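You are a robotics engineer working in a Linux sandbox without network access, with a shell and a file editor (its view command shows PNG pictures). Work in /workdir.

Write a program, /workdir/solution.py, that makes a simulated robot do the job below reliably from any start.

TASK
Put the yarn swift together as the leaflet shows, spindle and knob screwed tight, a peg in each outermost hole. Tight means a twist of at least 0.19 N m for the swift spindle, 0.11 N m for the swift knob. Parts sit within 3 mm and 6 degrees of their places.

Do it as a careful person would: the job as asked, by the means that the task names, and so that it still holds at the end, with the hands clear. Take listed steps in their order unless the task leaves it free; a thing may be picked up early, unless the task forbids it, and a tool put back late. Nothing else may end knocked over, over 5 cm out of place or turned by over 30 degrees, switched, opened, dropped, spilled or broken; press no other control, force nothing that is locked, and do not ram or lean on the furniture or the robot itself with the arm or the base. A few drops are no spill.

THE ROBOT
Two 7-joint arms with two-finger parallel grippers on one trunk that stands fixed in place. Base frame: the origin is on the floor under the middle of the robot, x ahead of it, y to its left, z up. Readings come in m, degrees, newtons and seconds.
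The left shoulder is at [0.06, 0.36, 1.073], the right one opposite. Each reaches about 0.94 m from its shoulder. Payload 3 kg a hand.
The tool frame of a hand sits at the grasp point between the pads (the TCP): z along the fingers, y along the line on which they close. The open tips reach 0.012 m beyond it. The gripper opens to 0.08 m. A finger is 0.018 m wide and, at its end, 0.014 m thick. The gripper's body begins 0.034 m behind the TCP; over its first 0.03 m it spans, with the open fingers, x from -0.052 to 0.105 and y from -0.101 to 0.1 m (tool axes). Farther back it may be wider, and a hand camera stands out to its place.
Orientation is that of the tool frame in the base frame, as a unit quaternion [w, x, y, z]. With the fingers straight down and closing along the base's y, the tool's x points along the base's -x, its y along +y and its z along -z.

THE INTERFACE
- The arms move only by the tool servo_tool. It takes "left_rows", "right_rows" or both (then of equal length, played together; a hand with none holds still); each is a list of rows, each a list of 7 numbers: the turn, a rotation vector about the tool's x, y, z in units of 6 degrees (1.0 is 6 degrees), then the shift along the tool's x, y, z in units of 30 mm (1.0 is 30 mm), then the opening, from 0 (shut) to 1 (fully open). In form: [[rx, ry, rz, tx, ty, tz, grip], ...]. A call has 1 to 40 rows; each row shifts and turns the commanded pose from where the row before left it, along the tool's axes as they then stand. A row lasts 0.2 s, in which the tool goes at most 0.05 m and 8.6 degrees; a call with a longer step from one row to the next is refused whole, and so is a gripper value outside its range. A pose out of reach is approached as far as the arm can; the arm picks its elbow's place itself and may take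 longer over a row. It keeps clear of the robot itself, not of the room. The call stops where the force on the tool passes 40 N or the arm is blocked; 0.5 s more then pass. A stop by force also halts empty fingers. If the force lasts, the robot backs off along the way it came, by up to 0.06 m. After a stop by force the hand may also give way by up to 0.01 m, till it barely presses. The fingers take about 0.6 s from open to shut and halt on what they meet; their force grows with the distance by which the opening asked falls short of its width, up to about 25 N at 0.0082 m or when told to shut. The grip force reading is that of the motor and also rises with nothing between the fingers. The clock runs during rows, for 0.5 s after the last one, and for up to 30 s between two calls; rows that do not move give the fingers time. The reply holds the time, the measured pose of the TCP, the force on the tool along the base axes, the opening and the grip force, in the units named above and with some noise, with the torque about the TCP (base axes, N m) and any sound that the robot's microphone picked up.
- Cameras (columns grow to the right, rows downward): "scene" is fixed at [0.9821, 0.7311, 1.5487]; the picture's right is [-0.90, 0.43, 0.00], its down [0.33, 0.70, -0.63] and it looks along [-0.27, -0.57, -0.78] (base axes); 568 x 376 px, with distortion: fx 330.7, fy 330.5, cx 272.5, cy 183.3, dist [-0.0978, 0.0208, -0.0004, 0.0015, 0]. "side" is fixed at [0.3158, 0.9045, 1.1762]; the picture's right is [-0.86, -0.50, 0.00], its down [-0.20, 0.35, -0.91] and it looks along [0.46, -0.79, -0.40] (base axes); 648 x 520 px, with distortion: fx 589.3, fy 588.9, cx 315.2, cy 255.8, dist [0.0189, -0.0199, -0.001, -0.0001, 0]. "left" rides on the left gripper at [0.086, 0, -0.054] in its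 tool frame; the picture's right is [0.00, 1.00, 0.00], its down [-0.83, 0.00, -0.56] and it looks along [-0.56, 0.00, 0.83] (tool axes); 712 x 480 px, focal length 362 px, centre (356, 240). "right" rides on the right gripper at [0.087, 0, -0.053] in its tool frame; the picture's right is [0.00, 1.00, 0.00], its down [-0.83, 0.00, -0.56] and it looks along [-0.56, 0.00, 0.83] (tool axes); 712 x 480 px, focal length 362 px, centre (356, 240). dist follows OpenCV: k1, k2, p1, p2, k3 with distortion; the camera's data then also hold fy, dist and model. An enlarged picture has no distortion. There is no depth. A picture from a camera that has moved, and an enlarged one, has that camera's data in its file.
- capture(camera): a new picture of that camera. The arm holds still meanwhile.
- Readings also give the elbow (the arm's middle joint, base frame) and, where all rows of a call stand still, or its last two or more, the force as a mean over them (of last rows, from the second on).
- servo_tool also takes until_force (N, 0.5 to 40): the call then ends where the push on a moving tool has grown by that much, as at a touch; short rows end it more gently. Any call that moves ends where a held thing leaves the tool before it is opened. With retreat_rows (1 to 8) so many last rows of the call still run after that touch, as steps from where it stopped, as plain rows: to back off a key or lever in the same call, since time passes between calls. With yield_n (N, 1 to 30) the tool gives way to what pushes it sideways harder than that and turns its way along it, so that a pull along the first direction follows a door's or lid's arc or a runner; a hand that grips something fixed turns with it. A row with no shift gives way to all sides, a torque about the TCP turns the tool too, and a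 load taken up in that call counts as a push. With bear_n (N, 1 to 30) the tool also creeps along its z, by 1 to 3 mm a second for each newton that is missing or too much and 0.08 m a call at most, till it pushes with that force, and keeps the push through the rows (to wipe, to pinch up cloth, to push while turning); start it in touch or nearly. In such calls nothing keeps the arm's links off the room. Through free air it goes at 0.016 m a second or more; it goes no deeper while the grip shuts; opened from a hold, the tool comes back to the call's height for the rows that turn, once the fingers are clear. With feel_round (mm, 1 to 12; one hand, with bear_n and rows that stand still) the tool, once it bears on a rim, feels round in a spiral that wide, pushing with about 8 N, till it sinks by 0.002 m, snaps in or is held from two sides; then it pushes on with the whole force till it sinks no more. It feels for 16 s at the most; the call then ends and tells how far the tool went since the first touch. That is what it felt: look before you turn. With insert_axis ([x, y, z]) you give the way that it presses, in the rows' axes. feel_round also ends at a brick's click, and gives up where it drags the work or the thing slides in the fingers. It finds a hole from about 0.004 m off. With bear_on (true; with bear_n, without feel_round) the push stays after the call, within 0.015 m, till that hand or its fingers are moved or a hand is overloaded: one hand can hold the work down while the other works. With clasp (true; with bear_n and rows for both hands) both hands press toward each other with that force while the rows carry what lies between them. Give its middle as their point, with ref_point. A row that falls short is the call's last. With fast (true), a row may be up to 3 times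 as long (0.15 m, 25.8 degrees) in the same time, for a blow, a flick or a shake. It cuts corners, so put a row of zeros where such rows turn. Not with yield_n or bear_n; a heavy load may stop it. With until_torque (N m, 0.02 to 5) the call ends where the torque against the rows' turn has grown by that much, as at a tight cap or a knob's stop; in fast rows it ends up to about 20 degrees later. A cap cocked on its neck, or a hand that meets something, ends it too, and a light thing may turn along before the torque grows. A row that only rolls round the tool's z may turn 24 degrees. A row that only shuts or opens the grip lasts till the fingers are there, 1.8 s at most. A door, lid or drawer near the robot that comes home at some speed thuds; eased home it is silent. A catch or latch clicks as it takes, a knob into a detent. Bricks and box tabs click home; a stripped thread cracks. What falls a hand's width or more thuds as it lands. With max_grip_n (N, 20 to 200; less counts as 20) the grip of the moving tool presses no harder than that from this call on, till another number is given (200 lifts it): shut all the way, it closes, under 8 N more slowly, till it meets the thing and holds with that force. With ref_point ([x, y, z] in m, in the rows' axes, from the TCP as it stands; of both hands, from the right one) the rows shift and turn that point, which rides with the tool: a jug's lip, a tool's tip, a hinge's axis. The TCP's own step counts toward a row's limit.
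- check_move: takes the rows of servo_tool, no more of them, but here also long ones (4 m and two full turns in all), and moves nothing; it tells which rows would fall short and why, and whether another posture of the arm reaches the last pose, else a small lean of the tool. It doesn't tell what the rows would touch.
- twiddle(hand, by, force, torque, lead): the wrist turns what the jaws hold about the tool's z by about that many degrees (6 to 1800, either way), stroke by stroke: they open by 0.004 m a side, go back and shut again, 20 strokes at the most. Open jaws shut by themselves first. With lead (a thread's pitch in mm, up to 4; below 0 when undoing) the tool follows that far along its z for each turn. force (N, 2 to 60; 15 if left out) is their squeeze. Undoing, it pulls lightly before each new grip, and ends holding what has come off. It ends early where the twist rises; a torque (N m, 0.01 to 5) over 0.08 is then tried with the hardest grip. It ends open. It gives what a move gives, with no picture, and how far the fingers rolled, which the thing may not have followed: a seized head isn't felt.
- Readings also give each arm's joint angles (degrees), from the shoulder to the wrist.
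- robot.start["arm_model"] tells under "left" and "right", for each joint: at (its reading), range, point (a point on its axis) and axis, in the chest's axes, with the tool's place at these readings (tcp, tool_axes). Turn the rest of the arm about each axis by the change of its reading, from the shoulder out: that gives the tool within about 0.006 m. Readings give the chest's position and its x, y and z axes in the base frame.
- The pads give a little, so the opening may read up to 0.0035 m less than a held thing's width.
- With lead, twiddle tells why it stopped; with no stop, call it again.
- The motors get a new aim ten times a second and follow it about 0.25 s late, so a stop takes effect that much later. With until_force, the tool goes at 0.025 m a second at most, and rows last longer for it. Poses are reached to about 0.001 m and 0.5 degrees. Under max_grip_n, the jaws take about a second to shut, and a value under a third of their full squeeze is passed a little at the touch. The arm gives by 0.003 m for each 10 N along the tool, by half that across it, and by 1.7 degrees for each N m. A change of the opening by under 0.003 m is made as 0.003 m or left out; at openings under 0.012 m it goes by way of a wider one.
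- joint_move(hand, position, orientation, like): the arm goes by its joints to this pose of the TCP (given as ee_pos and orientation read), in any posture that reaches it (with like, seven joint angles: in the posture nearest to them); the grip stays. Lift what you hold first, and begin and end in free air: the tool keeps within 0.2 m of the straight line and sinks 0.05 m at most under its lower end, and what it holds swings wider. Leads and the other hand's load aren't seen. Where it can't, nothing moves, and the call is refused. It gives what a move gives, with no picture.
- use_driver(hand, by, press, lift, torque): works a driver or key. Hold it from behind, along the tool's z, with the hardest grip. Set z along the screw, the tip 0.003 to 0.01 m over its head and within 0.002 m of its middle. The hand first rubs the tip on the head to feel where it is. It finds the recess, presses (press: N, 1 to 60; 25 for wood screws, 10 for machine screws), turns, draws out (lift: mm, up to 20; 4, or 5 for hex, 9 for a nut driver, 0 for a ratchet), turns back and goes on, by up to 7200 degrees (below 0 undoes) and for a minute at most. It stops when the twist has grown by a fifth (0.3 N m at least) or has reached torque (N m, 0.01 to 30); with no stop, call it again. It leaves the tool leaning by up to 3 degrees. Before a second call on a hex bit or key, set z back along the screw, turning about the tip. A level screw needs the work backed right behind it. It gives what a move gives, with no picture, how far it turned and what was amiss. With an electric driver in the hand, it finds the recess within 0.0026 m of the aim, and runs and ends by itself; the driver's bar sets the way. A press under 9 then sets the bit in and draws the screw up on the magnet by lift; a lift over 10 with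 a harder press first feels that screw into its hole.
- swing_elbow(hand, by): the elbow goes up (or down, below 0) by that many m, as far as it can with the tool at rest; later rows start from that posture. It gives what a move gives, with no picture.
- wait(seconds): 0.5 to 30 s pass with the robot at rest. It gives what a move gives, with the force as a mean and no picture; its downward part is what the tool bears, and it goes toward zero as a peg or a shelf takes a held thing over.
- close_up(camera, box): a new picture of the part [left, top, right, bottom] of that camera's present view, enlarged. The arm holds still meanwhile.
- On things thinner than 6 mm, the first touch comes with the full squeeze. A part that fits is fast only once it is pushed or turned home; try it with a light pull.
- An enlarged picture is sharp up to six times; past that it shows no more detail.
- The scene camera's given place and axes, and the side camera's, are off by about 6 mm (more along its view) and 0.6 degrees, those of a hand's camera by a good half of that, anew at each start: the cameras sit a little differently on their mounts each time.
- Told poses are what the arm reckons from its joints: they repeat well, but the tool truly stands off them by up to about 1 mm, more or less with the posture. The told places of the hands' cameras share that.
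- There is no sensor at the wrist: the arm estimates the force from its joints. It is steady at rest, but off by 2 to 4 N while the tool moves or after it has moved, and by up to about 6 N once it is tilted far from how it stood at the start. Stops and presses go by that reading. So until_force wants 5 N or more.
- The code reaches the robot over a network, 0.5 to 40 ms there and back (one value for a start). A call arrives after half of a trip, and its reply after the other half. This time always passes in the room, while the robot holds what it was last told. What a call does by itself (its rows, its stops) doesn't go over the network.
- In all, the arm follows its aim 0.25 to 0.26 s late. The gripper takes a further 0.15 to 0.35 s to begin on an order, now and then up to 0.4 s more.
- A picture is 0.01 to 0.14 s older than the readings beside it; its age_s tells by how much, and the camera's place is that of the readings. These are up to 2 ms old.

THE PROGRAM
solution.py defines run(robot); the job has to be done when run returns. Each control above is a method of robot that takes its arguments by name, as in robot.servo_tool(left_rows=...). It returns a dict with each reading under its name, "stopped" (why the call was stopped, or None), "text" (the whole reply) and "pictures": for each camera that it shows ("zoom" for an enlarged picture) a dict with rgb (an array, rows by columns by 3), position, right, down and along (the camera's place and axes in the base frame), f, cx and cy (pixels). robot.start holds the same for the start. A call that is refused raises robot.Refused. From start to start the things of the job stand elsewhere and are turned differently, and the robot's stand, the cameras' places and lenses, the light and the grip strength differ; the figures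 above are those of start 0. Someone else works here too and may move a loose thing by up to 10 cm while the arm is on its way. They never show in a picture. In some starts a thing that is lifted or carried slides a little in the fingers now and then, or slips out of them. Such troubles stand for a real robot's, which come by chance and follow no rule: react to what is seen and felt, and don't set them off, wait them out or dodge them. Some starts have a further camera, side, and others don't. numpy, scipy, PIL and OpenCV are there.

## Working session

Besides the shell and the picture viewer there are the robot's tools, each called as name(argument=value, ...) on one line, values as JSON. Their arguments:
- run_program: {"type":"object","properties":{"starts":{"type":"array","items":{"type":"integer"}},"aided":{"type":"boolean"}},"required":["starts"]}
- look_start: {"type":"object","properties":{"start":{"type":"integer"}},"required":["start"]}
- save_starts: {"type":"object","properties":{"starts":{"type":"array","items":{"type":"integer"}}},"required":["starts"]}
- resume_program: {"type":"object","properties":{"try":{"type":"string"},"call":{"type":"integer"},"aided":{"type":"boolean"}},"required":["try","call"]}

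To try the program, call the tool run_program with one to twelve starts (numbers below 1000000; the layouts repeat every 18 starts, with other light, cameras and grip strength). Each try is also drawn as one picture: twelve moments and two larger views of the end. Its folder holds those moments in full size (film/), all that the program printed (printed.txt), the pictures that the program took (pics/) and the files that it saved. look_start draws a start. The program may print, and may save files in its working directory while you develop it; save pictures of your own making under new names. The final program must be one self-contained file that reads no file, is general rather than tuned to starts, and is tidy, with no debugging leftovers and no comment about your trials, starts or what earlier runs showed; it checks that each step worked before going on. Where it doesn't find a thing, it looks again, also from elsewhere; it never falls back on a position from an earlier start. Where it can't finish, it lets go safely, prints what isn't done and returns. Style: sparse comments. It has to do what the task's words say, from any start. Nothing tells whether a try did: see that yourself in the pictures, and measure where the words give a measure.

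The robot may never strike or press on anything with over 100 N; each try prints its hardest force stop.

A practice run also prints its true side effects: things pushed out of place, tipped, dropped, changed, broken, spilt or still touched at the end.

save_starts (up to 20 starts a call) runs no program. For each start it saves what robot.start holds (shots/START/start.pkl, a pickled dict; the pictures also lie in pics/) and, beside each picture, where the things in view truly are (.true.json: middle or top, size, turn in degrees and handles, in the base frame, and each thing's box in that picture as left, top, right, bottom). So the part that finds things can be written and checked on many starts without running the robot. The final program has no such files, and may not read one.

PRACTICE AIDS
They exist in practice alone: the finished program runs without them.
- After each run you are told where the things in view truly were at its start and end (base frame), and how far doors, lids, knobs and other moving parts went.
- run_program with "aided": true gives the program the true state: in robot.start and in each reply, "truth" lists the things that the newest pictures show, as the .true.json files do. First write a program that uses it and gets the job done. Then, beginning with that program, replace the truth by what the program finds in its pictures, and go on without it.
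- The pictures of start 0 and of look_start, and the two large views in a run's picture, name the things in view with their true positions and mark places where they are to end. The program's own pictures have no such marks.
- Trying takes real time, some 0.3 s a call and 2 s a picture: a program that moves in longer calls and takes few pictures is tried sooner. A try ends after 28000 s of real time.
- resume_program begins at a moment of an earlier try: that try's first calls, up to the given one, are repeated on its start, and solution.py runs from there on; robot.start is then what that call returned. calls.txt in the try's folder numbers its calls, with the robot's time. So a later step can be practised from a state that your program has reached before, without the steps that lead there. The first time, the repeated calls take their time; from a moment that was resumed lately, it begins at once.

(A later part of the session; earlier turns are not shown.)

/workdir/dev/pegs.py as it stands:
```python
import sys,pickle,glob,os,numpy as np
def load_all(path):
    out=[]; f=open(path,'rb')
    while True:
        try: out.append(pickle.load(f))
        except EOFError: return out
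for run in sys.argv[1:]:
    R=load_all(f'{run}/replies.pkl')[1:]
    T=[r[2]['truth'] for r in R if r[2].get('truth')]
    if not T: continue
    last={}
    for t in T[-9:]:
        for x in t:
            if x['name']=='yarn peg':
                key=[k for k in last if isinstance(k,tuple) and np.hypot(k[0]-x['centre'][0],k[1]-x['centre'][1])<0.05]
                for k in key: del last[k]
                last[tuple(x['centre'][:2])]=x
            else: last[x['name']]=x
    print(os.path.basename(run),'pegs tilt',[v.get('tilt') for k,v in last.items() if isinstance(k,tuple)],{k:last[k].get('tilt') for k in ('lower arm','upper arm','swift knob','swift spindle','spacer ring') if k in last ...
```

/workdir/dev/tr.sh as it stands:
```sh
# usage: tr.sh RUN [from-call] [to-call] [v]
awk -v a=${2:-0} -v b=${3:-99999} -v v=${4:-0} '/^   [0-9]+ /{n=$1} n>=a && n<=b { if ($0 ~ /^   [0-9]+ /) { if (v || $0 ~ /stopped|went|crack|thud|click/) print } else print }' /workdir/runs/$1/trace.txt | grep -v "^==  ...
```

```bash
cd /workdir; python3 dev/pegs.py runs/042_*; python3 dev/yaws.py runs/042_*; W=200 sh dev/tr.sh 042_start78 0 330 | head -120
```

```text
042_start75 pegs tilt [0, 0, 0, 0] {'lower arm': 0, 'upper arm': 0, 'swift knob': 0, 'swift spindle': 0, 'spacer ring': 0}
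042_start76 pegs tilt [0, 0, 0, 0] {'lower arm': 0, 'upper arm': 0, 'swift knob': 0, 'swift spindle': 0, 'spacer ring': 0}
042_start77 pegs tilt [0, 0, 0, 0] {'lower arm': 0, 'upper arm': 0, 'swift knob': 0, 'swift spindle': 0, 'spacer ring': 0}
042_start78 pegs tilt [0, 0, 0, 0] {'lower arm': 0, 'upper arm': 0, 'swift knob': 0, 'swift spindle': 0, 'spacer ring': 0}
042_start79 pegs tilt [0, 0, 0, 0] {'lower arm': 0, 'upper arm': 0, 'swift knob': 0, 'swift spindle': 0, 'spacer ring': 0}
042_start80 pegs tilt [0, 0, 0, 0] {'lower arm': 0, 'upper arm': 0, 'swift knob': 0, 'swift spindle': 0, 'spacer ring': 0}
042_start81 pegs tilt [0, 0, 0, 0] {'lower arm': 0, 'upper arm': 0, 'swift knob': 0, 'swift spindle': 0, 'spacer ring': 0}
042_start82 pegs tilt [0, 0, 0, 0] {'lower arm': 0, 'upper arm': 0, 'swift knob': 0, 'swift spindle': 0, 'spacer ring': 0}
042_start83 pegs tilt [0, 0, 0, 0] {'lower arm': 0, 'upper arm': 0, 'swift knob': 0, 'swift spindle': 0, 'spacer ring': 0}
042_start84 pegs tilt [0, 0, 0, 0] {'lower arm': 0, 'upper arm': 0, 'swift knob': 0, 'swift spindle': 0, 'spacer ring': 0}
042_start85 pegs tilt [0, 0, 0, 0] {'lower arm': 0, 'upper arm': 0, 'swift knob': 0, 'swift spindle': 0, 'spacer ring': 0}
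042_start86 pegs tilt [0, 0, 0, 0] {'lower arm': 0, 'upper arm': 0, 'swift knob': 0, 'swift spindle': 0, 'spacer ring': 0}
042_start75 N42 collar 12(b2) 13(b15) 14(b20) knob -120(b0,s14) -12(b0,s14) -2(b0,s14) 0(b13,s16) end knob0 spindle16
042_start76 N31 collar 14(b4) 15(b6) knob -90(b0,s15) -70(b0,s15) -7(b0,s15) 0(b0,s20) end knob0 spindle20
042_start77 N32 collar 12(b1) 13(b5) knob -14(b0,s13) -1(b1,s17) -1(b1,s18) 0(b1,s18) end knob-1 spindle18
042_start78 N42 collar 12(b8) 13(b12) knob -84(b0,s13) -15(b0,s13) -1(b0,s18) 0(b15,s19) end knob0 spindle19
042_start79 N22 collar 14(b0) 15(b3) knob -1(b0,s15) -5(b0,s15) -1(b0,s15) 0(b0,s15) end knob0 spindle15
042_start80 N37 collar 12(b4) 14(b6) knob -72(b0,s14) -10(b1,s13) -1(b7,s16) 0(b22,s17) end knob0 spindle17
042_start81 N35 collar 13(b3) 13(b3) knob -5(b0,s17) 0(b0,s18) 0(b0,s18) 0(b3,s19) end knob0 spindle19
042_start82 N33 collar 12(b3) 13(b4) knob 33(b0,s13) -72(b0,s13) -4(b0,s15) 0(b10,s19) end knob0 spindle18
042_start83 N46 collar 14(b1) 15(b8) knob -6(b0,s16) -1(b0,s16) 0(b1,s17) 0(b1,s17) end knob0 spindle17
042_start84 N25 collar 13(b1) 14(b2) knob -18(b0,s14) -123(b0,s14) -8(b0,s14) 0(b0,s18) end knob0 spindle18
042_start85 N36 collar 12(b1) 13(b5) knob -120(b0,s12) -15(b-1,s13) -1(b3,s15) 0(b3,s15) end knob0 spindle15
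042_start86 N22 collar 17(b0) 28(b0) 27(b3) knob -1(b0,s28) 0(b0,s28) 0(b0,s28) 0(b0,s28) end knob0 spindle28
>> let_go [0 t0] 
>> survey [0 t0] 
>> step [18 t25.7] 
== route foot[755.1 -77. 739.9] h-0.0 l0.0 err[0.1 -0. -0.1] -> right c14.8 grip[70. 0. 5.5] t34 roll180 seat=True
>> fetch [18 t25.7] foot[755.1 -77. 739.9] h-0.0 l0.0 err[0.1 -0. -0.1] 
== route foot[755.1 -77. 739.9] h-0.0 l0.0 err[0.1 -0. -0.1] False -> right c14.8 grip[70. 0. 5.5] t34 roll180 seat=True
== locate foot[754.9 -77. 739.4] h0.2 l0.0 err[-0.1 0. -0.6] 0.90
== route foot[754.9 -77. 739.4] h0.2 l0.0 err[-0.1 0. -0.6] False -> right c13.7 grip[70. 0. 5.5] t34 roll180 seat=True
>> mate [26 t49.0] right<foot[755.6 -78. 764.4] h-179.9 l0.3 err[0.6 0. -0.6]> 
== refit_load right<foot[754.7 118.8 786.6] h-180.0 l0.1 err[-0.3 -0.2 0.6]> -> 0.9391 held[0.5 -0. 0.2][-0.1 0.1 0. ]
== refit base[755.1 168. 739. ] h90.0 l0.2 err[0.1 -0. -1. ] spin0.0 5 3 -> 0.8828
== refit_load right<foot[755.9 168.3 768.9] h180.0 l0.3 err[-0.1 0.3 -0.1]> -> 0.8262 held[0.5 -0. 0.2][-0.1 0.2 0. ]
 38 R17 p[685.1,168.0,745.4] F[0.1,-0.9,1.2] M[0.1,0.1,0.06] w39.7/40.7 q[36,70,10,62,-60,34,-96] t63.9 until_force=5 | FORCE@17
== refit_load right<foot[755.6 167.8 740.2] h179.9 l0.2 err[-0.4 -0.2 0.2]> -> 0.8003 held[0.5 -0. 0.2][-0.2 0.3 -0. ]
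== refit base[755.4 168.4 739.5] h89.9 l0.2 err[0.4 0.4 -0.5] spin0.0 5 3 -> 0.7444
== refit base[755.6 167.7 739.3] h89.9 l0.3 err[0.6 -0.3 -0.7] spin0.0 5 3 -> 0.7845
== gauge right foot[755.5 168.1 739.7] h180.0 l0.2 err[-0.5 0.1 -0.3] -> 0.0003422
>> step [45 t68.3] 
== route spindle[771. -7.8 739.6] h99.2 l102.6 err[-0. 0.2 -0.4] -> right c4.9 grip[-2. 0. -14.6] t-80 roll-83 seat=True
>> fetch [45 t68.3] spindle[771. -7.8 739.6] h99.2 l102.6 err[-0. 0.2 -0.4] 
== route spindle[771. -7.8 739.6] h99.2 l102.6 err[-0. 0.2 -0.4] False -> right c4.9 grip[-2. 0. -14.6] t-80 roll-83 seat=True
== locate spindle[771.1 -8.6 738.9] h122.3 l102.3 err[0.1 -0.6 -1.1] 0.78
== route spindle[771.1 -8.6 738.9] h122.3 l102.3 err[0.1 -0.6 -1.1] False -> left c13.0 grip[-1.9 0. -15.6] t-112 roll-83 seat=False
== locate spindle[770.9 -8.7 739.4] h123.2 l102.6 err[-0.1 -0.7 -0.6] 0.91
== route spindle[770.9 -8.7 739.4] h123.2 l102.6 err[-0.1 -0.7 -0.6] False -> right c4.9 grip[-2. 0. -14.6] t-80 roll-83 seat=True
== locate spindle[771.2 -8.6 738.9] h123.1 l102.4 err[0.2 -0.6 -1.1] 0.74
== route spindle[771.2 -8.6 738.9] h123.1 l102.4 err[0.2 -0.6 -1.1] False -> left c13.0 grip[-1.9 0. -15.6] t-112 roll-83 seat=False
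== locate spindle[770.8 -8.5 739.3] h122.5 l102.6 err[-0.2 -0.5 -0.7] 0.89
== route spindle[770.8 -8.5 739.3] h122.5 l102.6 err[-0.2 -0.5 -0.7] False -> right c4.9 grip[-2. 0. -14.6] t-80 roll-83 seat=True
== locate spindle[770.9 -8.7 739. ] h119.4 l102.3 err[-0.1 -0.7 -1. ] 0.75
!! fetch: the spindle is not where it was
!! step: the spindle is not where it was
>> let_go [66 t121.0] 
>> survey [68 t123.6] 
== refit base[755.3 168.1 740.6] h89.9 l0.1 err[0.3 0.1 0.6] spin0.0 20 10 -> 0.9393
== refit base[755.3 168.1 740.6] h89.9 l0.1 err[0.3 0.1 0.6] spin0.0 -> 0.9375
>> step [87 t153.0] 
== route spindle[770.9 -8.2 740. ] h117.0 l102.3 err[-0.1 -0.2 -0. ] -> right c6.4 grip[-2. 0. -14.6] t-80 roll-84 seat=True
>> fetch [87 t153.0] spindle[770.9 -8.2 740. ] h117.0 l102.3 err[-0.1 -0.2 -0. ] 
== route spindle[770.9 -8.2 740. ] h117.0 l102.3 err[-0.1 -0.2 -0. ] False -> right c6.4 grip[-2. 0. -14.6] t-80 roll-84 seat=True
== locate spindle[770.8 -8.3 739. ] h122.6 l102.4 err[-0.2 -0.3 -1. ] 0.79
== route spindle[770.8 -8.3 739. ] h122.6 l102.4 err[-0.2 -0.3 -1. ] False -> left c13.0 grip[-1.9 0. -15.6] t-112 roll-83 seat=False
== locate spindle[770.9 -8.7 739.4] h121.1 l102.6 err[-0.1 -0.7 -0.6] 0.90
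== route spindle[770.9 -8.7 739.4] h121.1 l102.6 err[-0.1 -0.7 -0.6] False -> right c6.4 grip[-2. 0. -14.6] t-80 roll-83 seat=True
== locate spindle[771.1 -8.6 739. ] h126.9 l102.3 err[0.1 -0.6 -1. ] 0.77
== route spindle[771.1 -8.6 739. ] h126.9 l102.3 err[0.1 -0.6 -1. ] False -> left c13.0 grip[-1.9 0. -15.6] t-112 roll-83 seat=False
== locate spindle[770.9 -8.6 739.4] h123.1 l102.7 err[-0.1 -0.6 -0.6] 0.91
== route spindle[770.9 -8.6 739.4] h123.1 l102.7 err[-0.1 -0.6 -0.6] False -> right c6.4 grip[-2. 0. -14.6] t-80 roll-83 seat=True
== locate spindle[770.9 -8.5 738.8] h123.2 l102.3 err[-0.1 -0.5 -1.2] 0.76
!! fetch: the spindle is not where it was
!! step: the spindle is not where it was
>> let_go [110 t206.7] 
>> survey [112 t209.7] 
== refit base[755.4 168.5 740.1] h89.8 l0.1 spin0.0 20 10 -> 0.9336
== refit base[755.4 168.5 740.1] h89.9 l0.1 spin0.0 -> 0.9343
>> step [130 t238.2] 
== route spindle[770.9 -7.8 739.3] h117.1 l102.8 err[-0.1 0.2 -0.7] -> right c7.9 grip[-2. 0. -14.6] t-80 roll-83 seat=True
>> fetch [130 t238.2] spindle[770.9 -7.8 739.3] h117.1 l102.8 err[-0.1 0.2 -0.7] 
== route spindle[770.9 -7.8 739.3] h117.1 l102.8 err[-0.1 0.2 -0.7] False -> right c7.9 grip[-2. 0. -14.6] t-80 roll-83 seat=True
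== locate spindle[771. -8.5 738.8] h121.3 l102.4 err[-0. -0.5 -1.2] 0.76
== route spindle[771. -8.5 738.8] h121.3 l102.4 err[-0. -0.5 -1.2] False -> left c13.0 grip[-1.9 0. -15.6] t-112 roll-83 seat=False
== locate spindle[770.9 -8.4 739.5] h123.3 l102.6 err[-0.1 -0.4 -0.5] 0.90
== route spindle[770.9 -8.4 739.5] h123.3 l102.6 err[-0.1 -0.4 -0.5] False -> right c7.9 grip[-2. 0. -14.6] t-80 roll-83 seat=True
== locate spindle[771. -8.4 738.9] h114.7 l102.3 err[-0. -0.4 -1.1] 0.80
== route spindle[771. -8.4 738.9] h114.7 l102.3 err[-0. -0.4 -1.1] False -> left c13.0 grip[-1.9 0. -15.6] t-112 roll-83 seat=False
== locate spindle[770.8 -8.4 739.5] h121.6 l102.5 err[-0.2 -0.4 -0.5] 0.91
== route spindle[770.8 -8.4 739.5] h121.6 l102.5 err[-0.2 -0.4 -0.5] False -> right c7.9 grip[-2. 0. -14.6] t-80 roll-83 seat=True
== locate spindle[771. -8.5 738.8] h119.8 l102.3 err[0. -0.5 -1.2] 0.80
!! fetch: the spindle is not where it was
!! step: the spindle is not where it was
>> let_go [150 t288.8] 
>> survey [152 t291.7] 
== refit base[755.3 168.1 740.6] h89.9 l0.1 spin0.0 20 10 -> 0.9362
== refit base[755.3 168.1 740.6] h89.9 l0.1 spin0.0 -> 0.9363
>> step [170 t320.1] 
== route spindle[770.9 -8. 739.8] h124.2 l103.1 err[-0.1 0. -0.2] -> right c9.4 grip[-2. 0. -14.6] t-80 roll-83 seat=True
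>> fetch [170 t320.1] spindle[770.9 -8. 739.8] h124.2 l103.1 err[-0.1 0. -0.2] 
== route spindle[770.9 -8. 739.8] h124.2 l103.1 err[-0.1 0. -0.2] False -> right c9.4 grip[-2. 0. -14.6] t-80 roll-83 seat=True
== locate spindle[771.2 -8.5 738.9] h121.8 l102.4 err[0.2 -0.5 -1.1] 0.78
== route spindle[771.2 -8.5 738.9] h121.8 l102.4 err[0.2 -0.5 -1.1] False -> left c13.0 grip[-1.9 0. -15.6] t-112 roll-83 seat=False
== locate spindle[771. -8.4 739.4] h122.1 l102.5 err[-0. -0.4 -0.6] 0.88
== route spindle[771. -8.4 739.4] h122.1 l102.5 err[-0. -0.4 -0.6] False -> right c9.4 grip[-2. 0. -14.6] t-80 roll-83 seat=True
== locate spindle[771.2 -8.7 738.6] h120.4 l102.3 err[0.2 -0.7 -1.4] 0.79
== route spindle[771.2 -8.7 738.6] h120.4 l102.3 err[0.2 -0.7 -1.4] False -> left c13.0 grip[-1.9 0. -15.6] t-112 roll-83 seat=False
== locate spindle[770.8 -8.6 739.3] h122.9 l102.5 err[-0.2 -0.6 -0.7] 0.91
== route spindle[770.8 -8.6 739.3] h122.9 l102.5 err[-0.2 -0.6 -0.7] False -> right c9.4 grip[-2. 0. -14.6] t-80 roll-84 seat=True
== locate spindle[770.4 -8.2 738.9] h116.0 l102.6 err[-0.6 -0.2 -1.1] 0.70
!! fetch: the spindle is not where it was
!! step: the spindle is not where it was
>> let_go [189 t370.2] 
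>> survey [191 t372.9] 
== refit base[755.1 168.6 740.6] h89.9 l0.1 spin0.0 20 10 -> 0.9429
== refit base[755.1 168.6 740.6] h89.9 l0.1 spin0.0 -> 0.9444
>> step [209 t401.1] 
== route spindle[770.7 -7.8 739.2] h116.1 l103.3 err[-0.3 0.2 -0.8] -> right c10.7 grip[2. 0. -15.3] t102 roll96 seat=True
>> fetch [209 t401.1] spindle[770.7 -7.8 739.2] h116.1 l103.3 err[-0.3 0.2 -0.8] 
== route spindle[770.7 -7.8 739.2] h116.1 l103.3 err[-0.3 0.2 -0.8] False -> right c10.7 grip[2. 0. -15.3] t102 roll96 seat=True
== locate spindle[771.2 -8. 738.9] h120.2 l102.7 err[0.2 0. -1.1] 0.84
== route spindle[771.2 -8. 738.9] h120.2 l102.7 err[0.2 0. -1.1] False -> left c13.0 grip[-1.9 0. -15.6] t-112 roll-83 seat=False
== locate spindle[770.9 -8.4 739.5] h123.2 l102.5 err[-0.1 -0.4 -0.5] 0.91
== route spindle[770.9 -8.4 739.5] h123.2 l102.5 err[-0.1 -0.4 -0.5] False -> right c10.9 grip[-2. 0. -14.6] t-80 roll-84 seat=True
== locate spindle[771. -8.6 738.7] h121.7 l102.3 err[-0. -0.6 -1.3] 0.73
== route spindle[771. -8.6 738.7] h121.7 l102.3 err[-0. -0.6 -1.3] False -> left c13.0 grip[-1.9 0. -15.6] t-112 roll-83 seat=False
== locate spindle[771. -8.5 739.5] h122.2 l102.5 err[-0. -0.5 -0.5] 0.87
== route spindle[771. -8.5 739.5] h122.2 l102.5 err[-0. -0.5 -0.5] False -> right c10.9 grip[-2. 0. -14.6] t-80 roll-83 seat=True
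== locate spindle[770.9 -8.4 739. ] h122.8 l102.3 err[-0.1 -0.4 -1. ] 0.79
!! fetch: the spindle is not where it was
!! step: the spindle is not where it was
>> let_go [231 t452.9] 
>> survey [233 t456.0] 
== refit base[755.3 168.3 740.6] h89.9 l0.1 err[0.3 0.3 0.6] spin0.0 20 10 -> 0.9402
== refit base[755.3 168.3 740.6] h89.9 l0.1 err[0.3 0.3 0.6] spin0.0 -> 0.9399
>> step [251 t486.3] 
== route spindle[770.8 -8. 740. ] h124.7 l102.1 err[-0.2 -0. 0. ] -> right c12.4 grip[-2. 0. -14.6] t-80 roll-83 seat=True
>> fetch [251 t486.3] spindle[770.8 -8. 740. ] h124.7 l102.1 err[-0.2 -0. 0. ] 
== route spindle[770.8 -8. 740. ] h124.7 l102.1 err[-0.2 -0. 0. ] False -> right c12.4 grip[-2. 0. -14.6] t-80 roll-83 seat=True
== locate spindle[770.9 -8.5 738.9] h124.5 l102.4 err[-0.1 -0.5 -1.1] 0.78
== route spindle[770.9 -8.5 738.9] h124.5 l102.4 err[-0.1 -0.5 -1.1] False -> left c13.0 grip[-1.9 0. -15.6] t-112 roll-83 seat=False
== locate spindle[770.8 -8.9 739.5] h123.8 l102.5 err[-0.2 -0.9 -0.5] 0.91
== route spindle[770.8 -8.9 739.5] h123.8 l102.5 err[-0.2 -0.9 -0.5] False -> right c12.3 grip[-2. 0. -14.6] t-80 roll-84 seat=True
```

```bash
cd /workdir; cat dev/src/e_scene.py; cat dev/src/b_see2.py
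```

```text
# ---------------------------------------------------------------- what stands where

STEPS = ('foot', 'spindle', 'ring', 'lower arm', 'upper arm', 'knob', 'peg', 'peg', 'peg', 'peg')
HEIGHT = {'foot': 0, 'spindle': 0.0329, 'ring': 0.035, 'lower arm': 0.054, 'upper arm': 0.054, 'knob': 0.075}
ENTRY = {'foot': 0.022, 'spindle': 0.016, 'ring': 0.0465, 'lower arm': 0.0265, 'upper arm': 0.018, 'knob': 0.008,
         'peg': 0.013}  # height over its seat at which a part first meets the swift
THREAD = {'spindle': 0.0045, 'knob': 0.007}
ROTOR = ('lower arm', 'upper arm', 'peg')
STILL = np.zeros(2)


class Scene:
    def __init__(self, arms):
        self.arms, self.board, self.rack, self.base = arms, Part('board'), Part('rack'), Part('base')
        self.stand, self.rotor, self.loose = [self.base], [], [Part(kind) for kind in STEPS]
        self.home = None  # where the base first lay

    def parts(self, *but):
        return [p for p in (self.rack, *self.stand, *self.rotor, *self.loose) if p.T is not None and p not in but]

    def obstacles(self, *but):
        """The parts, and round the board the room that the leaflet and other things on the table may take."""
        slope = self.board.T @ shift(0.215, 0, -0.01) @ turn(Y, 32)
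        return (bulk(self.parts(*but)) + placed([span(-400, 400, 390, 600, -9, 38)], self.board.T)
                + placed([span(0, 99, -450, 450, 0, 340)], slope))

    def costs(self, arm, poses, opening, obstacles):
        """What it costs to bring the hand down to each of the poses; infinite where that can't be done."""
        hand, cost = fingers(opening) + PALM, np.full(len(poses), np.inf)
        floor = np.where(overhang(self.board, poses[:, :3, 3]) > 0, TABLE, TOP)
        at = np.flatnonzero((poses[:, 2, 2] < -0.55) & (lowest(poses, hand) > floor + 0.8 * MM))
        strain = arm.strain(poses[at])
        at, strain = at[np.isfinite(strain)], strain[np.isfinite(strain)]
        T = poses[at]
        room = np.min([gaps(shift(z=z) @ T, hand, obstacles, 0.015) for z in (0, LIFT / 2, LIFT)], 0)
        room[gaps(T, hand, bulk([self.board]), MM) < 0.8 * MM] = 0
        twisted = apart(T, arm.T)
        away = np.minimum(1, norm(T[:, :2, 3] - arm.T[:2, 3], axis=1) / 0.04 + 2 * twisted) + 0.1 * twisted
        awkward = 4 * (1 + T[:, 2, 2]) + 8 * np.abs(T[:, 2, 1]) + 4 * (1 - room / 0.015) ** 2
        blind = 4 * (gaps(T, SIGHT, obstacles, MM) < 0)
        failed = sum(1.5 * (apart(T, S) < 0.6) * (norm(T[:, :3, 3] - S[:3, 3], axis=1) < 0.012) for S in arm.shunned)
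        cost[at] = np.where(room > 2.5 * MM, strain + awkward + away + blind + failed, np.inf)
        return cost

    def table(self, arm, kind, places, grips, obstacles):
        """For each place of the part and each grip, the cost of the best tool pose, and that pose."""
        poses = np.array([alike(kind, T) for T in places])[:, None] @ np.array([grip.T for grip in grips])[:, None]
        cost = np.zeros(poses.shape[:3])
        for opening in {grip.open for grip in grips}:
            at = [grip.open == opening for grip in grips]
            cost[:, at] = self.costs(arm, poses[:, at].reshape(-1, 4, 4), opening, obstacles).reshape(cost[:, at].shape)
        best = np.take_along_axis(poses, cost.argmin(2)[..., None, None, None], 2)[:, :, 0]
        return cost.min(2) + [grip.cost / 2 for grip in grips], best

    def reach(self, part, obstacles):
        """The least that it costs to take the part where it lies."""
        return min(self.table(arm, part.kind, [part.T], GRIPS[part.kind], obstacles)[0].min() for arm in self.arms)

    def arrange(self):
        """Sets the swift level, and its rotor on the spindle."""
        for group, z in ((self.stand, 0.011), (self.rotor, 0.065)):
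            if group:
                fix = flat(*self.base.p[:2], TOP + z, heading(group[0].T)) @ inv(group[0].T)
                for part in group:
                    part.T = fix @ part.T

    def displace(self, degrees, slide):
        """Turns the rotor, and slides the whole swift."""
        spun = about(self.base.p, turn(Z, degrees))
        for part in self.stand + self.rotor:
            part.T = shift(*slide) @ (spun @ part.T if part in self.rotor else part.T)

    @contextmanager
    def suppose(self, degrees, slide=STILL):
        self.displace(degrees, slide)
        yield
        self.displace(-degrees, -slide)

    def spin(self):
        return heading(inv(self.base.T) @ self.rotor[0].T) if self.rotor else 0.0

    def seats(self, kind):
        if kind == 'peg':
            holes = [bar_.T @ shift(x, 0, 0.041) for bar_ in self.rotor[:2] for x in (-0.16, 0.16)]
            return [T for T in holes if all(norm(T[:3, 3] - peg.p) > 0.03 for peg in self.rotor[2:])]
        return [self.base.T @ flat(0, 0, HEIGHT[kind], {'foot': 90, 'upper arm': 90 + self.spin()}.get(kind, 0))]

    def seat_of(self, part):
        """The free seat nearest to the part, turned as the part is, as far as the seat allows."""
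        seat = min(self.seats(part.kind), key=lambda T: norm(T[:3, 3] - part.p))
        if part.kind in BARS:
            return max(alike(part.kind, seat), key=lambda T: T[:3, 0] @ part.T[:3, 0])
        return pose((swing(part.T[:3, 2], seat[:3, 2]) @ part.T)[:3, :3], seat[:3, 3])

    def misfit(self, part):
        """How far the part is beside and over its seat, and turned from it (degrees)."""
        off = inv(self.seat_of(part)) @ part.T
        return norm(off[:2, 3]), off[2, 3], np.degrees(Rotation.from_matrix(off[:3, :3]).magnitude())

    def seated(self, part, height=0.0, slack=0):
        """Whether the part is on its seat, or at most that high over it and turned by slack degrees more."""
        beside, over, turned_ = self.misfit(part)
        return (beside < (2.2 if part.kind in THREAD else 5) * MM and -5 * MM < over < height + 2 * MM
                and turned_ < slack + (3 if part.kind in BARS else 6))

    def add(self, part):
        self.arrange()
        part.T = self.seat_of(part)
        self.loose.remove(part)
        (self.rotor if part.kind in ROTOR else self.stand).append(part)

    def ghosts(self, *kinds):
        return [Part(kind, self.seats(kind)[0]) for kind in kinds if any(p.kind == kind for p in self.loose)]

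    def sockets(self, kind):
        """Poses in the rack's free holes."""
        if kind not in ('peg', 'spindle'):
            return []
        holes = [self.rack.T @ shift(x * MM, 0, {'peg': 0.045, 'spindle': 0.0384}[kind]) for x in SOCKETS]
        low = [part for part in self.parts(self.rack) if part.p[2] < holes[0][2, 3] + 0.02]
        return [T for T in holes if all(norm(T[:2, 3] - part.p[:2]) > 0.02 for part in low)]

    def free_places(self, part):
        """Poses in which the part could be laid down on the board, clear of all else and of the swift to be."""
        kind, tilt = part.kind, {'spindle': 102, 'peg': 87, 'knob': 90}.get(part.kind, 0)
        turns = [turn(Z, a) @ turn(Y, tilt) for a in range(0, 360 if tilt else 180, 45)]
        if kind in ('ring', 'knob'):
            turns = [np.eye(4)] + (turns if kind == 'knob' and lean(part.T) > 60 else [])
        grid = itertools.product(np.arange(-0.15, 0.11, 0.05), np.arange(-0.25, 0.31, 0.05), [0])
        spots = carry(self.board.T, np.array(list(grid)))
        poses = np.array([shift(*spot[:2], rest_height(kind, R)) @ R for spot in spots for R in turns])
        poses = poses[[overhang(self.board, carry(T, part.shape.corners)).max() == 0 for T in poses]]
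        room = gaps(poses, part.shape.bulk, self.obstacles(part) + bulk(self.ghosts('foot') * (kind != 'foot')), 0.06)
        best = np.argsort(norm(poses[:, :2, 3] - self.board.p[:2] + (0.12, 0.08), axis=1) - 5 * room)
        return list(poses[[i for i in best if room[i] > 0.015][:12 * len(turns) + 12]])

    def refit(self, views, reach=5, degrees=3):
        """Fits the swift to the views. Returns how well it fits where its parts are to be seen."""
        self.arrange()
        others, wide = self.parts(), (reach, reach, 0, 0, 0, degrees)
        hits = [best_fit(self.stand + self.rotor, views, others, (3, 3, 1.5, 0.25, 0.25, 2), wide)]
        if self.rotor:
            spun, tipped = (1.5, 1.5, 0, 0, 0, 10), (0, 0, 0, 4, 4, 3)
            play = (1.5, 1.5, 0.7, 0.2, 0.2, 3) if self.stand[-1].kind == 'knob' else (1.5, 1.5, 1.5, 0.7, 0.7, 3)
            hits = [best_fit(self.rotor, views, others, play, spun, tipped),
                    best_fit(self.stand, views, others, (1, 1, 1, 0.2, 0.2, 2), spun)]
        elif len(self.stand) > 1:  # the foot has play in its notch
            groups = self.stand[1:2], self.stand[:1] + self.stand[2:]
            hits = [fit(Body(group, (0.3, 0.3, 0.05, 0.02, 0.02, 0.2)), views, others, (4, 3))[1] for group in groups]
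        return share(np.concatenate(hits), 40)

    def track(self, views, reach=5, degrees=3):
        """Follows the swift from where it was, further afield if it doesn't fit there."""
        group, best = self.stand + self.rotor, (0.0, None)
        before = [part.T for part in group]
        for turned_, wider in ((0, 0), (0, 10), (-15, 4), (-30, 4)):
            if best[0] < 0.62:
                put(group, about(before[0][:3, 3], turn(Z, turned_)) @ np.array(before))
                score = self.refit(views, reach + wider, max(degrees, 8 * bool(wider))) - 0.05 * bool(wider)
                best = max(best, (score, [part.T for part in group]), key=lambda b: b[0])
        put(group, best[1] if best[0] > 0.5 else before)
        if best[0] <= 0.5:
            raise Trouble('the swift is not where it was')

    def find_swift(self, views):
        """Finds the swift as far as it is built: where it was, or else wherever there is a walnut bar."""
        group, before, best = self.stand + self.rotor, self.base.T, (0.0, None)
        shape = np.array([inv(before) @ part.T for part in group])
        spots = patches('base', views, self.loose, self.board, (0.26, 0.04), np.arange(0, 180, 2), 2)
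        starts = [before] + [flat(*p, before[2, 3], heading(before) + wrap(a - heading(before), 90)) for p, a in spots]
        for spin, start in itertools.product((0, 20, -20, 40, -40, 60, -60, 80, -80) if self.rotor else (0,), starts):
            if best[0] < 0.7:
                put(group, [start @ turn(Z, spin * (part in self.rotor)) @ T for part, T in zip(group, shape)])
                self.refit(views, 20, 10)
                best = max(best, (self.refit(views) - abs(spin) / 1000, [p.T for p in group]), key=lambda b: b[0])
        put(group, best[1] if best[0] > 0.55 else before @ shape)
        if best[0] <= 0.55:
            raise Trouble('the swift was not found')

    def refit_load(self, arm, views):
        """Finds how the part lies between the fingers. Returns how well it fits."""
        part, others, tool = arm.load, self.parts(), views[0].tool
        frame = tool @ turn(Y, np.degrees(np.arctan2(arm.held[0, 2], arm.held[2, 2])))
        best, facets = (0.0, tool @ arm.held), 15 * (part.kind in THREAD)
        for slide, pivot_, good in ((0, 0, 1), (5, 0, 0.85), (14, 0, 0.7), *((6, a, 0.62) for a in (14, -14, 28, -28))):
            if best[0] < good:
                part.T = tool @ turn(Y, pivot_) @ arm.held
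                search(Body([part], (9,) * 6, frame), views[:1], others, (slide, 0, slide, 0, min(2 * slide, 12), 0))
                search(Body([part], (9,) * 6, part.T), views, others, (0, 0, 0, 0, 0, facets))
                body = Body([part], (1.5, 0.3, 1.5, 0.7, 2, 0.7 + facets), frame)
                score = agreement(part, *refine(body, views, others))
                best = max(best, (score - slide / 200 - abs(pivot_) / 500, part.T), key=lambda b: b[0])
        arm.held = inv(tool) @ best[1]
        part.T = arm.T @ arm.held
        return best[0]

    def find(self, part, views):
        """Finds a loose part anew, unless it is still where it was."""
        if part.T is None or recognise(part, views, self.parts(), 8) < 0.78:
            part.T, seats = None, []
            if part.kind == self.loose[0].kind and part is not self.base:
                seats = [seat @ shift(z=THREAD.get(part.kind, 0) / 2) for seat in self.seats(part.kind)]
            best, finder = (0.6, None), find_bar if part.kind in BARS else find_small
            for level in LEVELS:
                if best[0] < 0.7:
                    sockets = self.sockets(part.kind) + seats if level == 0 else []
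                    for score, T in finder(part.kind, views, self.parts(), self.board, sockets, level):
                        propped = gaps(T[None], part.shape.bulk, bulk(self.parts()))[0] < 4 * MM
                        if level == 0 or propped or on_edge(part.kind, T):
                            best = max(best, (score - 0.05 * bool(level), T), key=lambda b: b[0])
            part.T = best[1]
        part.lay = part.T

    def take_in(self, views):
        """Brings all places up to date from pictures of the whole board."""
        if self.board.T is None:
            self.board.T = find_board(views)
            self.rack.T = self.board.T @ shift(y=-0.33)
            body = Body([self.board, self.rack], (20, 20, 0.1, 0.01, 0.01, 2))
            search(body, views, [], (20, 20, 0, 0, 0, 1))
            if share(fit(body, views, [], (8, 6, 4, 3))[1]) < 0.35:
                self.board.T = self.rack.T = None
                raise Trouble('the board was not found')
        grid = np.array([(x, y, 0) for x in np.arange(-0.18, 0.19, 0.02) for y in np.arange(-0.3, 0.36, 0.02)])
        wood = carry(self.board.T, grid)
        for arm in self.arms:
            own = [view for view in views if view.arm is arm]
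            colours = [view.sample(view.rgb, view.project(wood[view.open_to(wood, [])])[0][None])[0] for view in own]
            arm.white = np.median(np.vstack(colours), 0) if own else arm.white
        for view in views:
            anchor(view, [self.board, self.rack], self.parts())
        if len(self.stand) == 1:
            self.find(self.base, views)
        else:
            self.find_swift(views)
        if self.base.T is None:
            raise Trouble('the base was not found')
        self.home = self.base.p[:2] if self.home is None else self.home
        self.arrange()
        for part in sorted(self.loose, key=lambda p: (p.kind not in BARS, p.kind != 'peg')):
            self.find(part, views)


# ---------------------------------------------------------------- finding things

def top_map(views, image_of, middle, z, half, cell):
    """The mean of the views' images as seen from above on the plane z (rows go along y)."""
    ticks = np.arange(-half, half, cell)
    points = np.stack(np.broadcast_arrays(middle[0] + ticks, middle[1] + ticks[:, None], z), -1)
    total = weight = 0
    for view in views:
        image, mask = image_of(view)
        pixels, depth = view.project(points)
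        valid = view.sample(mask, pixels) * (depth > 0) * ((pixels > 0) & (pixels < view.size - 1)).all(-1)
        total, weight = total + valid * view.sample(image, pixels), weight + valid
    return (total / np.maximum(weight, 1)).astype(np.float32)


def rectangles(image, middle, cell, size, rim, headings, count):
    """The places and headings where a rectangle stands out most from its rim."""
    n, inner = len(image), [2 * int(s / cell / 2) + 1 for s in size]
    outer, peaks = [k + 2 * round(rim / cell) for k in inner], []
    for angle in headings:
        M = cv2.getRotationMatrix2D((n / 2, n / 2), float(angle), 1)
        turned_ = cv2.warpAffine(image, M, (n, n))
        inside, whole = (cv2.boxFilter(turned_, -1, tuple(k), normalize=False, borderType=cv2.BORDER_CONSTANT)
                         for k in (inner, outer))
        score = inside / np.prod(inner) - 0.7 * (whole - inside) / (np.prod(outer) - np.prod(inner))
        for _ in range(count):
            _, best, _, (u, v) = cv2.minMaxLoc(score)
            peaks.append((best, middle[:2] + (cv2.invertAffineTransform(M) @ [u, v, 1] - n / 2) * cell, angle))
            cv2.rectangle(score, (u - inner[0] // 2, v - inner[1] // 2), (u + inner[0] // 2, v + inner[1] // 2), -9, -1)
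    kept = []
    for best, p, angle in sorted(peaks, key=lambda peak: -peak[0]):
        beside = [np.abs(carry(inv(flat(*q, 0, a)), np.r_[p, 0]))[:2] > np.array(size) * 0.7 for _, q, a in kept]
        if all(d.any() or abs(wrap(angle - k[2], 180)) > 30 for d, k in zip(beside, kept)) and len(kept) < count:
            kept.append((best, p, angle))
    return kept


def find_board(views):
    def warmth(view):
        log = np.log(view.rgb + 6)
        bright = view.rgb[..., 1] > 0.6 * np.percentile(view.rgb[..., 1], 85)
        warm = log[..., 0] - log[..., 1]
        return np.clip(warm - np.percentile(warm[bright], 75) + 0.15, -0.12, 0.12) * bright, view.free_of([])
    middle = np.array([0.75, 0.1])
    image = top_map(views, warmth, middle, TOP, 0.7, 4 * MM)
    _, p, angle = rectangles(image, middle, 4 * MM, (0.39, 0.74), 0.02, np.arange(-20, 20.1, 1), 1)[0]
    return flat(*p, TOP, angle)


def anchor(view, parts, others):
    """Corrects the view's camera so that the parts, taken as one, fit its picture."""
    body = Body(parts, (8, 8, 8, 0.5, 0.5, 1), shift(*view.ground(view.centre, TOP)[0]))
    search(body, [view], others, (14, 14, 12, 0, 0, 0))
    score = share(fit(body, [view], others, (8, 6, 4, 3, 2))[1])
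    view.fix = body.frame @ inv(twist(body.xi)) @ inv(body.frame) @ view.fix
    body.move(-body.xi)
    return score


def calibrate(view):
    """Finds how the camera sits on its mount from the open finger pads, and returns how well they fit."""
    pads = Part('pads', view.tool)
    body = Body([pads], (5, 5, 5, 0.3, 0.3, 0.3), view.tool)
    search(body, [view], [], (11, 11, 13, 0, 0, 0))
    score = share(fit(body, [view], [], (4, 3, 2, 2))[1])
    if score > 0.7:
        view.arm.lens = inv(view.told) @ view.tool @ inv(pads.T) @ view.T
    return score


def pivot(part):
    """A frame at the part's thick place: upright, with x along it if it lies."""
    axis = part.T[:3, 0 if part.kind in BARS else 2]
    return flat(*carry(part.T, COLLAR * (part.kind == 'spindle')), np.degrees(np.arctan2(axis[1], axis[0])))


def rest_height(kind, R):
    return TOP - (SHAPES[kind].corners @ R[2, :3]).min()


def stands(T):
    """Whether this is the pose of a peg or the spindle on end."""
    return int(lean(T) < 20 and T[2, 3] > TOP + 0.034)


def on_edge(kind, T):
    return kind in BARS and lean(T) > 60


def locate(part, views, others, reach=6):
    """Refits a loose part within reach (mm) of where it is thought to be, and returns how well it fits."""
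    facets = 15 * (part.kind in ('knob', 'spindle'))
    if part.kind in BARS:
        search(Body([part], (9,) * 6, pivot(part)), views, others, (reach, reach, 0, 0, 0, reach / 2))
        level = lean(part.T) < 1 and part.p[2] < TOP + 0.014
        sigma = (3, 3, 0.7, 0.1, 0.1, 2) if level else (3, 3, 1.5, 2, 1, 2)
        return agreement(part, *fit(Body([part], sigma, pivot(part)), views, others))
    lying = 45 < lean(part.T) < 135
    search(Body([part], (9,) * 6, pivot(part)), views, others, (reach, reach, 0, 0, reach * lying, 1.5 * reach * lying))
    if facets:
        search(Body([part], (9,) * 6, part.T), views, others, (0, 0, 0, 0, 0, facets))
    elif part.kind == 'peg' and not lying:  # it has play in its hole
        search(Body([part], (9,) * 6, part.T @ shift(*PIN)), views, others, (0, 0, 0, 11, 11, 0))
    steady = 2 if part.kind == 'peg' else 8
    sigma = (3, 3, 2, 9, 9, 9) if lying else (3, 3, 2, steady, steady, facets)
    score = share(fit(Body([part], sigma, pivot(part)), views, others)[1])
    if lean(part.T) < 7 and part.kind in ('ring', 'knob'):
        part.T = flat(*part.p, heading(part.T))
        score = share(fit(Body([part], (2, 2, 1, 0.1, 0.1, facets)), views, others)[1])
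    return score


def upright(T):
    """The pose of a peg that stands straight, with its pin where it is."""
    return about(carry(T, PIN), swing(T[:3, 2], Z)) @ T


def plumb(peg, views, others, reach):
    """Finds how a peg leans in its hole, and returns how well it fits."""
    search(Body([peg], (9,) * 6, peg.T @ shift(*PIN)), views, others, (reach, reach, 0, 10, 10, 0))
    return share(fit(Body([peg], (2, 2, 1, 6, 6, 0), peg.T @ shift(*PIN)), views, others)[1], 30)


def relocate(part, views, others):
    """Like locate; a bar that fits less than well is also tried further along its line."""
    start = part.T
    best = locate(part, views, others), part.T
    for slide in np.arange(-0.1, 0.101, 0.01) if part.kind in BARS and 0.2 < best[0] < 0.82 else ():
        part.T = start @ shift(slide)
        best = max(best, (locate(part, views, others) - 0.05, part.T), key=lambda b: b[0])
    part.T = best[1]
    return best[0]


def recognise(part, views, others, reach):
    """Like locate, but the colour has to be right as well."""
    return locate(part, views, others, reach) * min(1, colour_share(part, views, others) / 0.4)


def overhang(board, points, weights=(1, 1)):
    return norm(np.maximum(np.abs(carry(inv(board.T), points)[..., :2]) - (0.195, 0.37), 0) * weights, axis=-1)


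def stray(board, points):
    """How unlikely a place is for a part. Off the board, the floor or the leaflet can look like one."""
    return overhang(board, points, (4, 2))


def patches(kind, views, others, board, size, headings, count, level=0.0):
    """Places on and round the board where the kind's colour fills a rectangle of this size."""
    ticks, colour = np.arange(-0.55, 0.55, 2.5 * MM), COLOURS[kind][0]
    covers = [p for p in others if not level or p.kind not in COLOURS or COLOURS[p.kind][0] == colour]
    image = top_map(views, lambda v: (v.tint(colour), v.free_of(covers)), board.p, TOP + 0.013 + level, 0.55, 2.5 * MM)
    cells = board.p + np.stack(np.broadcast_arrays(ticks, ticks[:, None], 0), -1)
    image *= np.clip(1 - stray(board, cells) / 0.25, 0, 1)
    found = rectangles(image, board.p, 2.5 * MM, size, 0.015, headings, count)
    return [(p, angle) for strength, p, angle in found if strength > 0.12]


LEVELS = (0, 0.005, 0.012, 0.022, 0.036, 0.054, 0.072)  # by how much other parts may prop a part up


def tips(level, half):
    """The tilts of a long part that is propped up: none, or with one of its ends down."""
    tip = np.degrees(np.arcsin(min(level / half, 0.6)))
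    return (0, tip, -tip) if level else (0,)


def find_bar(kind, views, others, board, seats, level):
    """Scores and poses for a bar: on a seat, where its colour is and its notch shows the right way up, or on edge."""
    size = np.ptp(SHAPES[kind].corners, axis=0)
    for trial in [Part(kind, seat) for seat in seats]:
        yield recognise(trial, views, others, 8), trial.T
    spots = patches(kind, views, others, board, size[:2], np.arange(0, 180, 2), 4, level)
    for (p, angle), tip in itertools.product(spots, tips(level, size[0] / 2)):
        trials = [Part(k, flat(*p, TOP + size[2] / 2 + level, angle) @ turn(Y, tip)) for k in (kind, TWINS[kind])]
        if level:
            search(Body(trials[:1], (9,) * 6, trials[0].T), views, others, (0, 18, 9, 0, 3, 4))
            fit(Body(trials[:1], (1, 5, 5, 8, 4, 4), trials[0].T), views, others, (6, 4, 3))
        reach = (45, 2, 0, 0, 0, 0) if level else (45, 18, 0, 0, 0, 2)
        search(Body(trials[:1], (9,) * 6, trials[0].T), views, others, reach)
        score, detail = recognise(trials[0], views, others, 4) - 2 * overhang(board, trials[0].p), []
        trials[1].T = trials[0].T
        for trial in trials:
            points, hits = fit(Body([trial], (0.1,) * 6), views, others, (2,))
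            detail.append(share(hits[norm(points - trial.p, axis=1) < 0.8 * size[1]], 30))
        if detail[0] > detail[1]:
            yield score, trials[0].T
    for (p, angle), side in itertools.product(spots if level == LEVELS[1] else (), (90, -90)):
        trial = Part(kind, flat(*p, TOP + size[1] / 2, angle) @ turn(X, side))
        search(Body([trial], (9,) * 6, pivot(trial)), views, others, (45, 18, 0, 0, 0, 4))
        yield recognise(trial, views, others, 4) - 2 * overhang(board, trial.p), trial.T


def stances(kind, level):
    """The ways in which a small part may rest, as rotations."""
    def around(tilts, step):
        return [turn(Z, a) @ turn(Y, tilt) for tilt in tilts for a in range(0, 360, step)]
    if kind in ('spindle', 'peg'):
        return around([(87 if kind == 'peg' else 102) + tip for tip in tips(level, 0.042)], 15)
    toppled = around([90], 20)[:9] if kind == 'ring' else around([90], 30) + [turn(X, 180)]
    return [np.eye(4)] + around([28], 45) + toppled


def find_small(kind, views, others, board, sockets, level):
    """Scores and poses for a small part: at a patch of its colour, or standing in one of the sockets."""
    guesses, side, poses = list(sockets), {'spindle': 0.018, 'peg': 0.014}.get(kind, 0.03), stances(kind, level)
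    for spot, _ in patches(kind, views, others, board, (side, side), [0], 4, level):
        trials = []
        for R in poses:
            on_table = overhang(board, np.r_[spot, TOP]) > 0.01 or not level and 0 < lean(R) < 45
            z = rest_height(kind, poses[0] if level else R) + level - (TOP - TABLE) * on_table
            trials.append(Part(kind, flat(*(spot - carry(R, COLOURS[kind][1].mean(0))[:2]), z) @ R))
        reach = (30 if kind == 'peg' else 9, 9, 6 * bool(level), 0, 0, 0)
        scores = [search(Body([t], (9,) * 6, pivot(t)), views, others, reach) for t in trials]
        guesses += [trials[k].T for k in {0, *np.argsort(scores)[-3:]}]
    for trial in [Part(kind, T) for T in guesses]:
        score = recognise(trial, views, others, 4) - stray(board, trial.p)
        yield score + 0.06 * (lean(trial.T) < 1 and score > 0.5), trial.T
```

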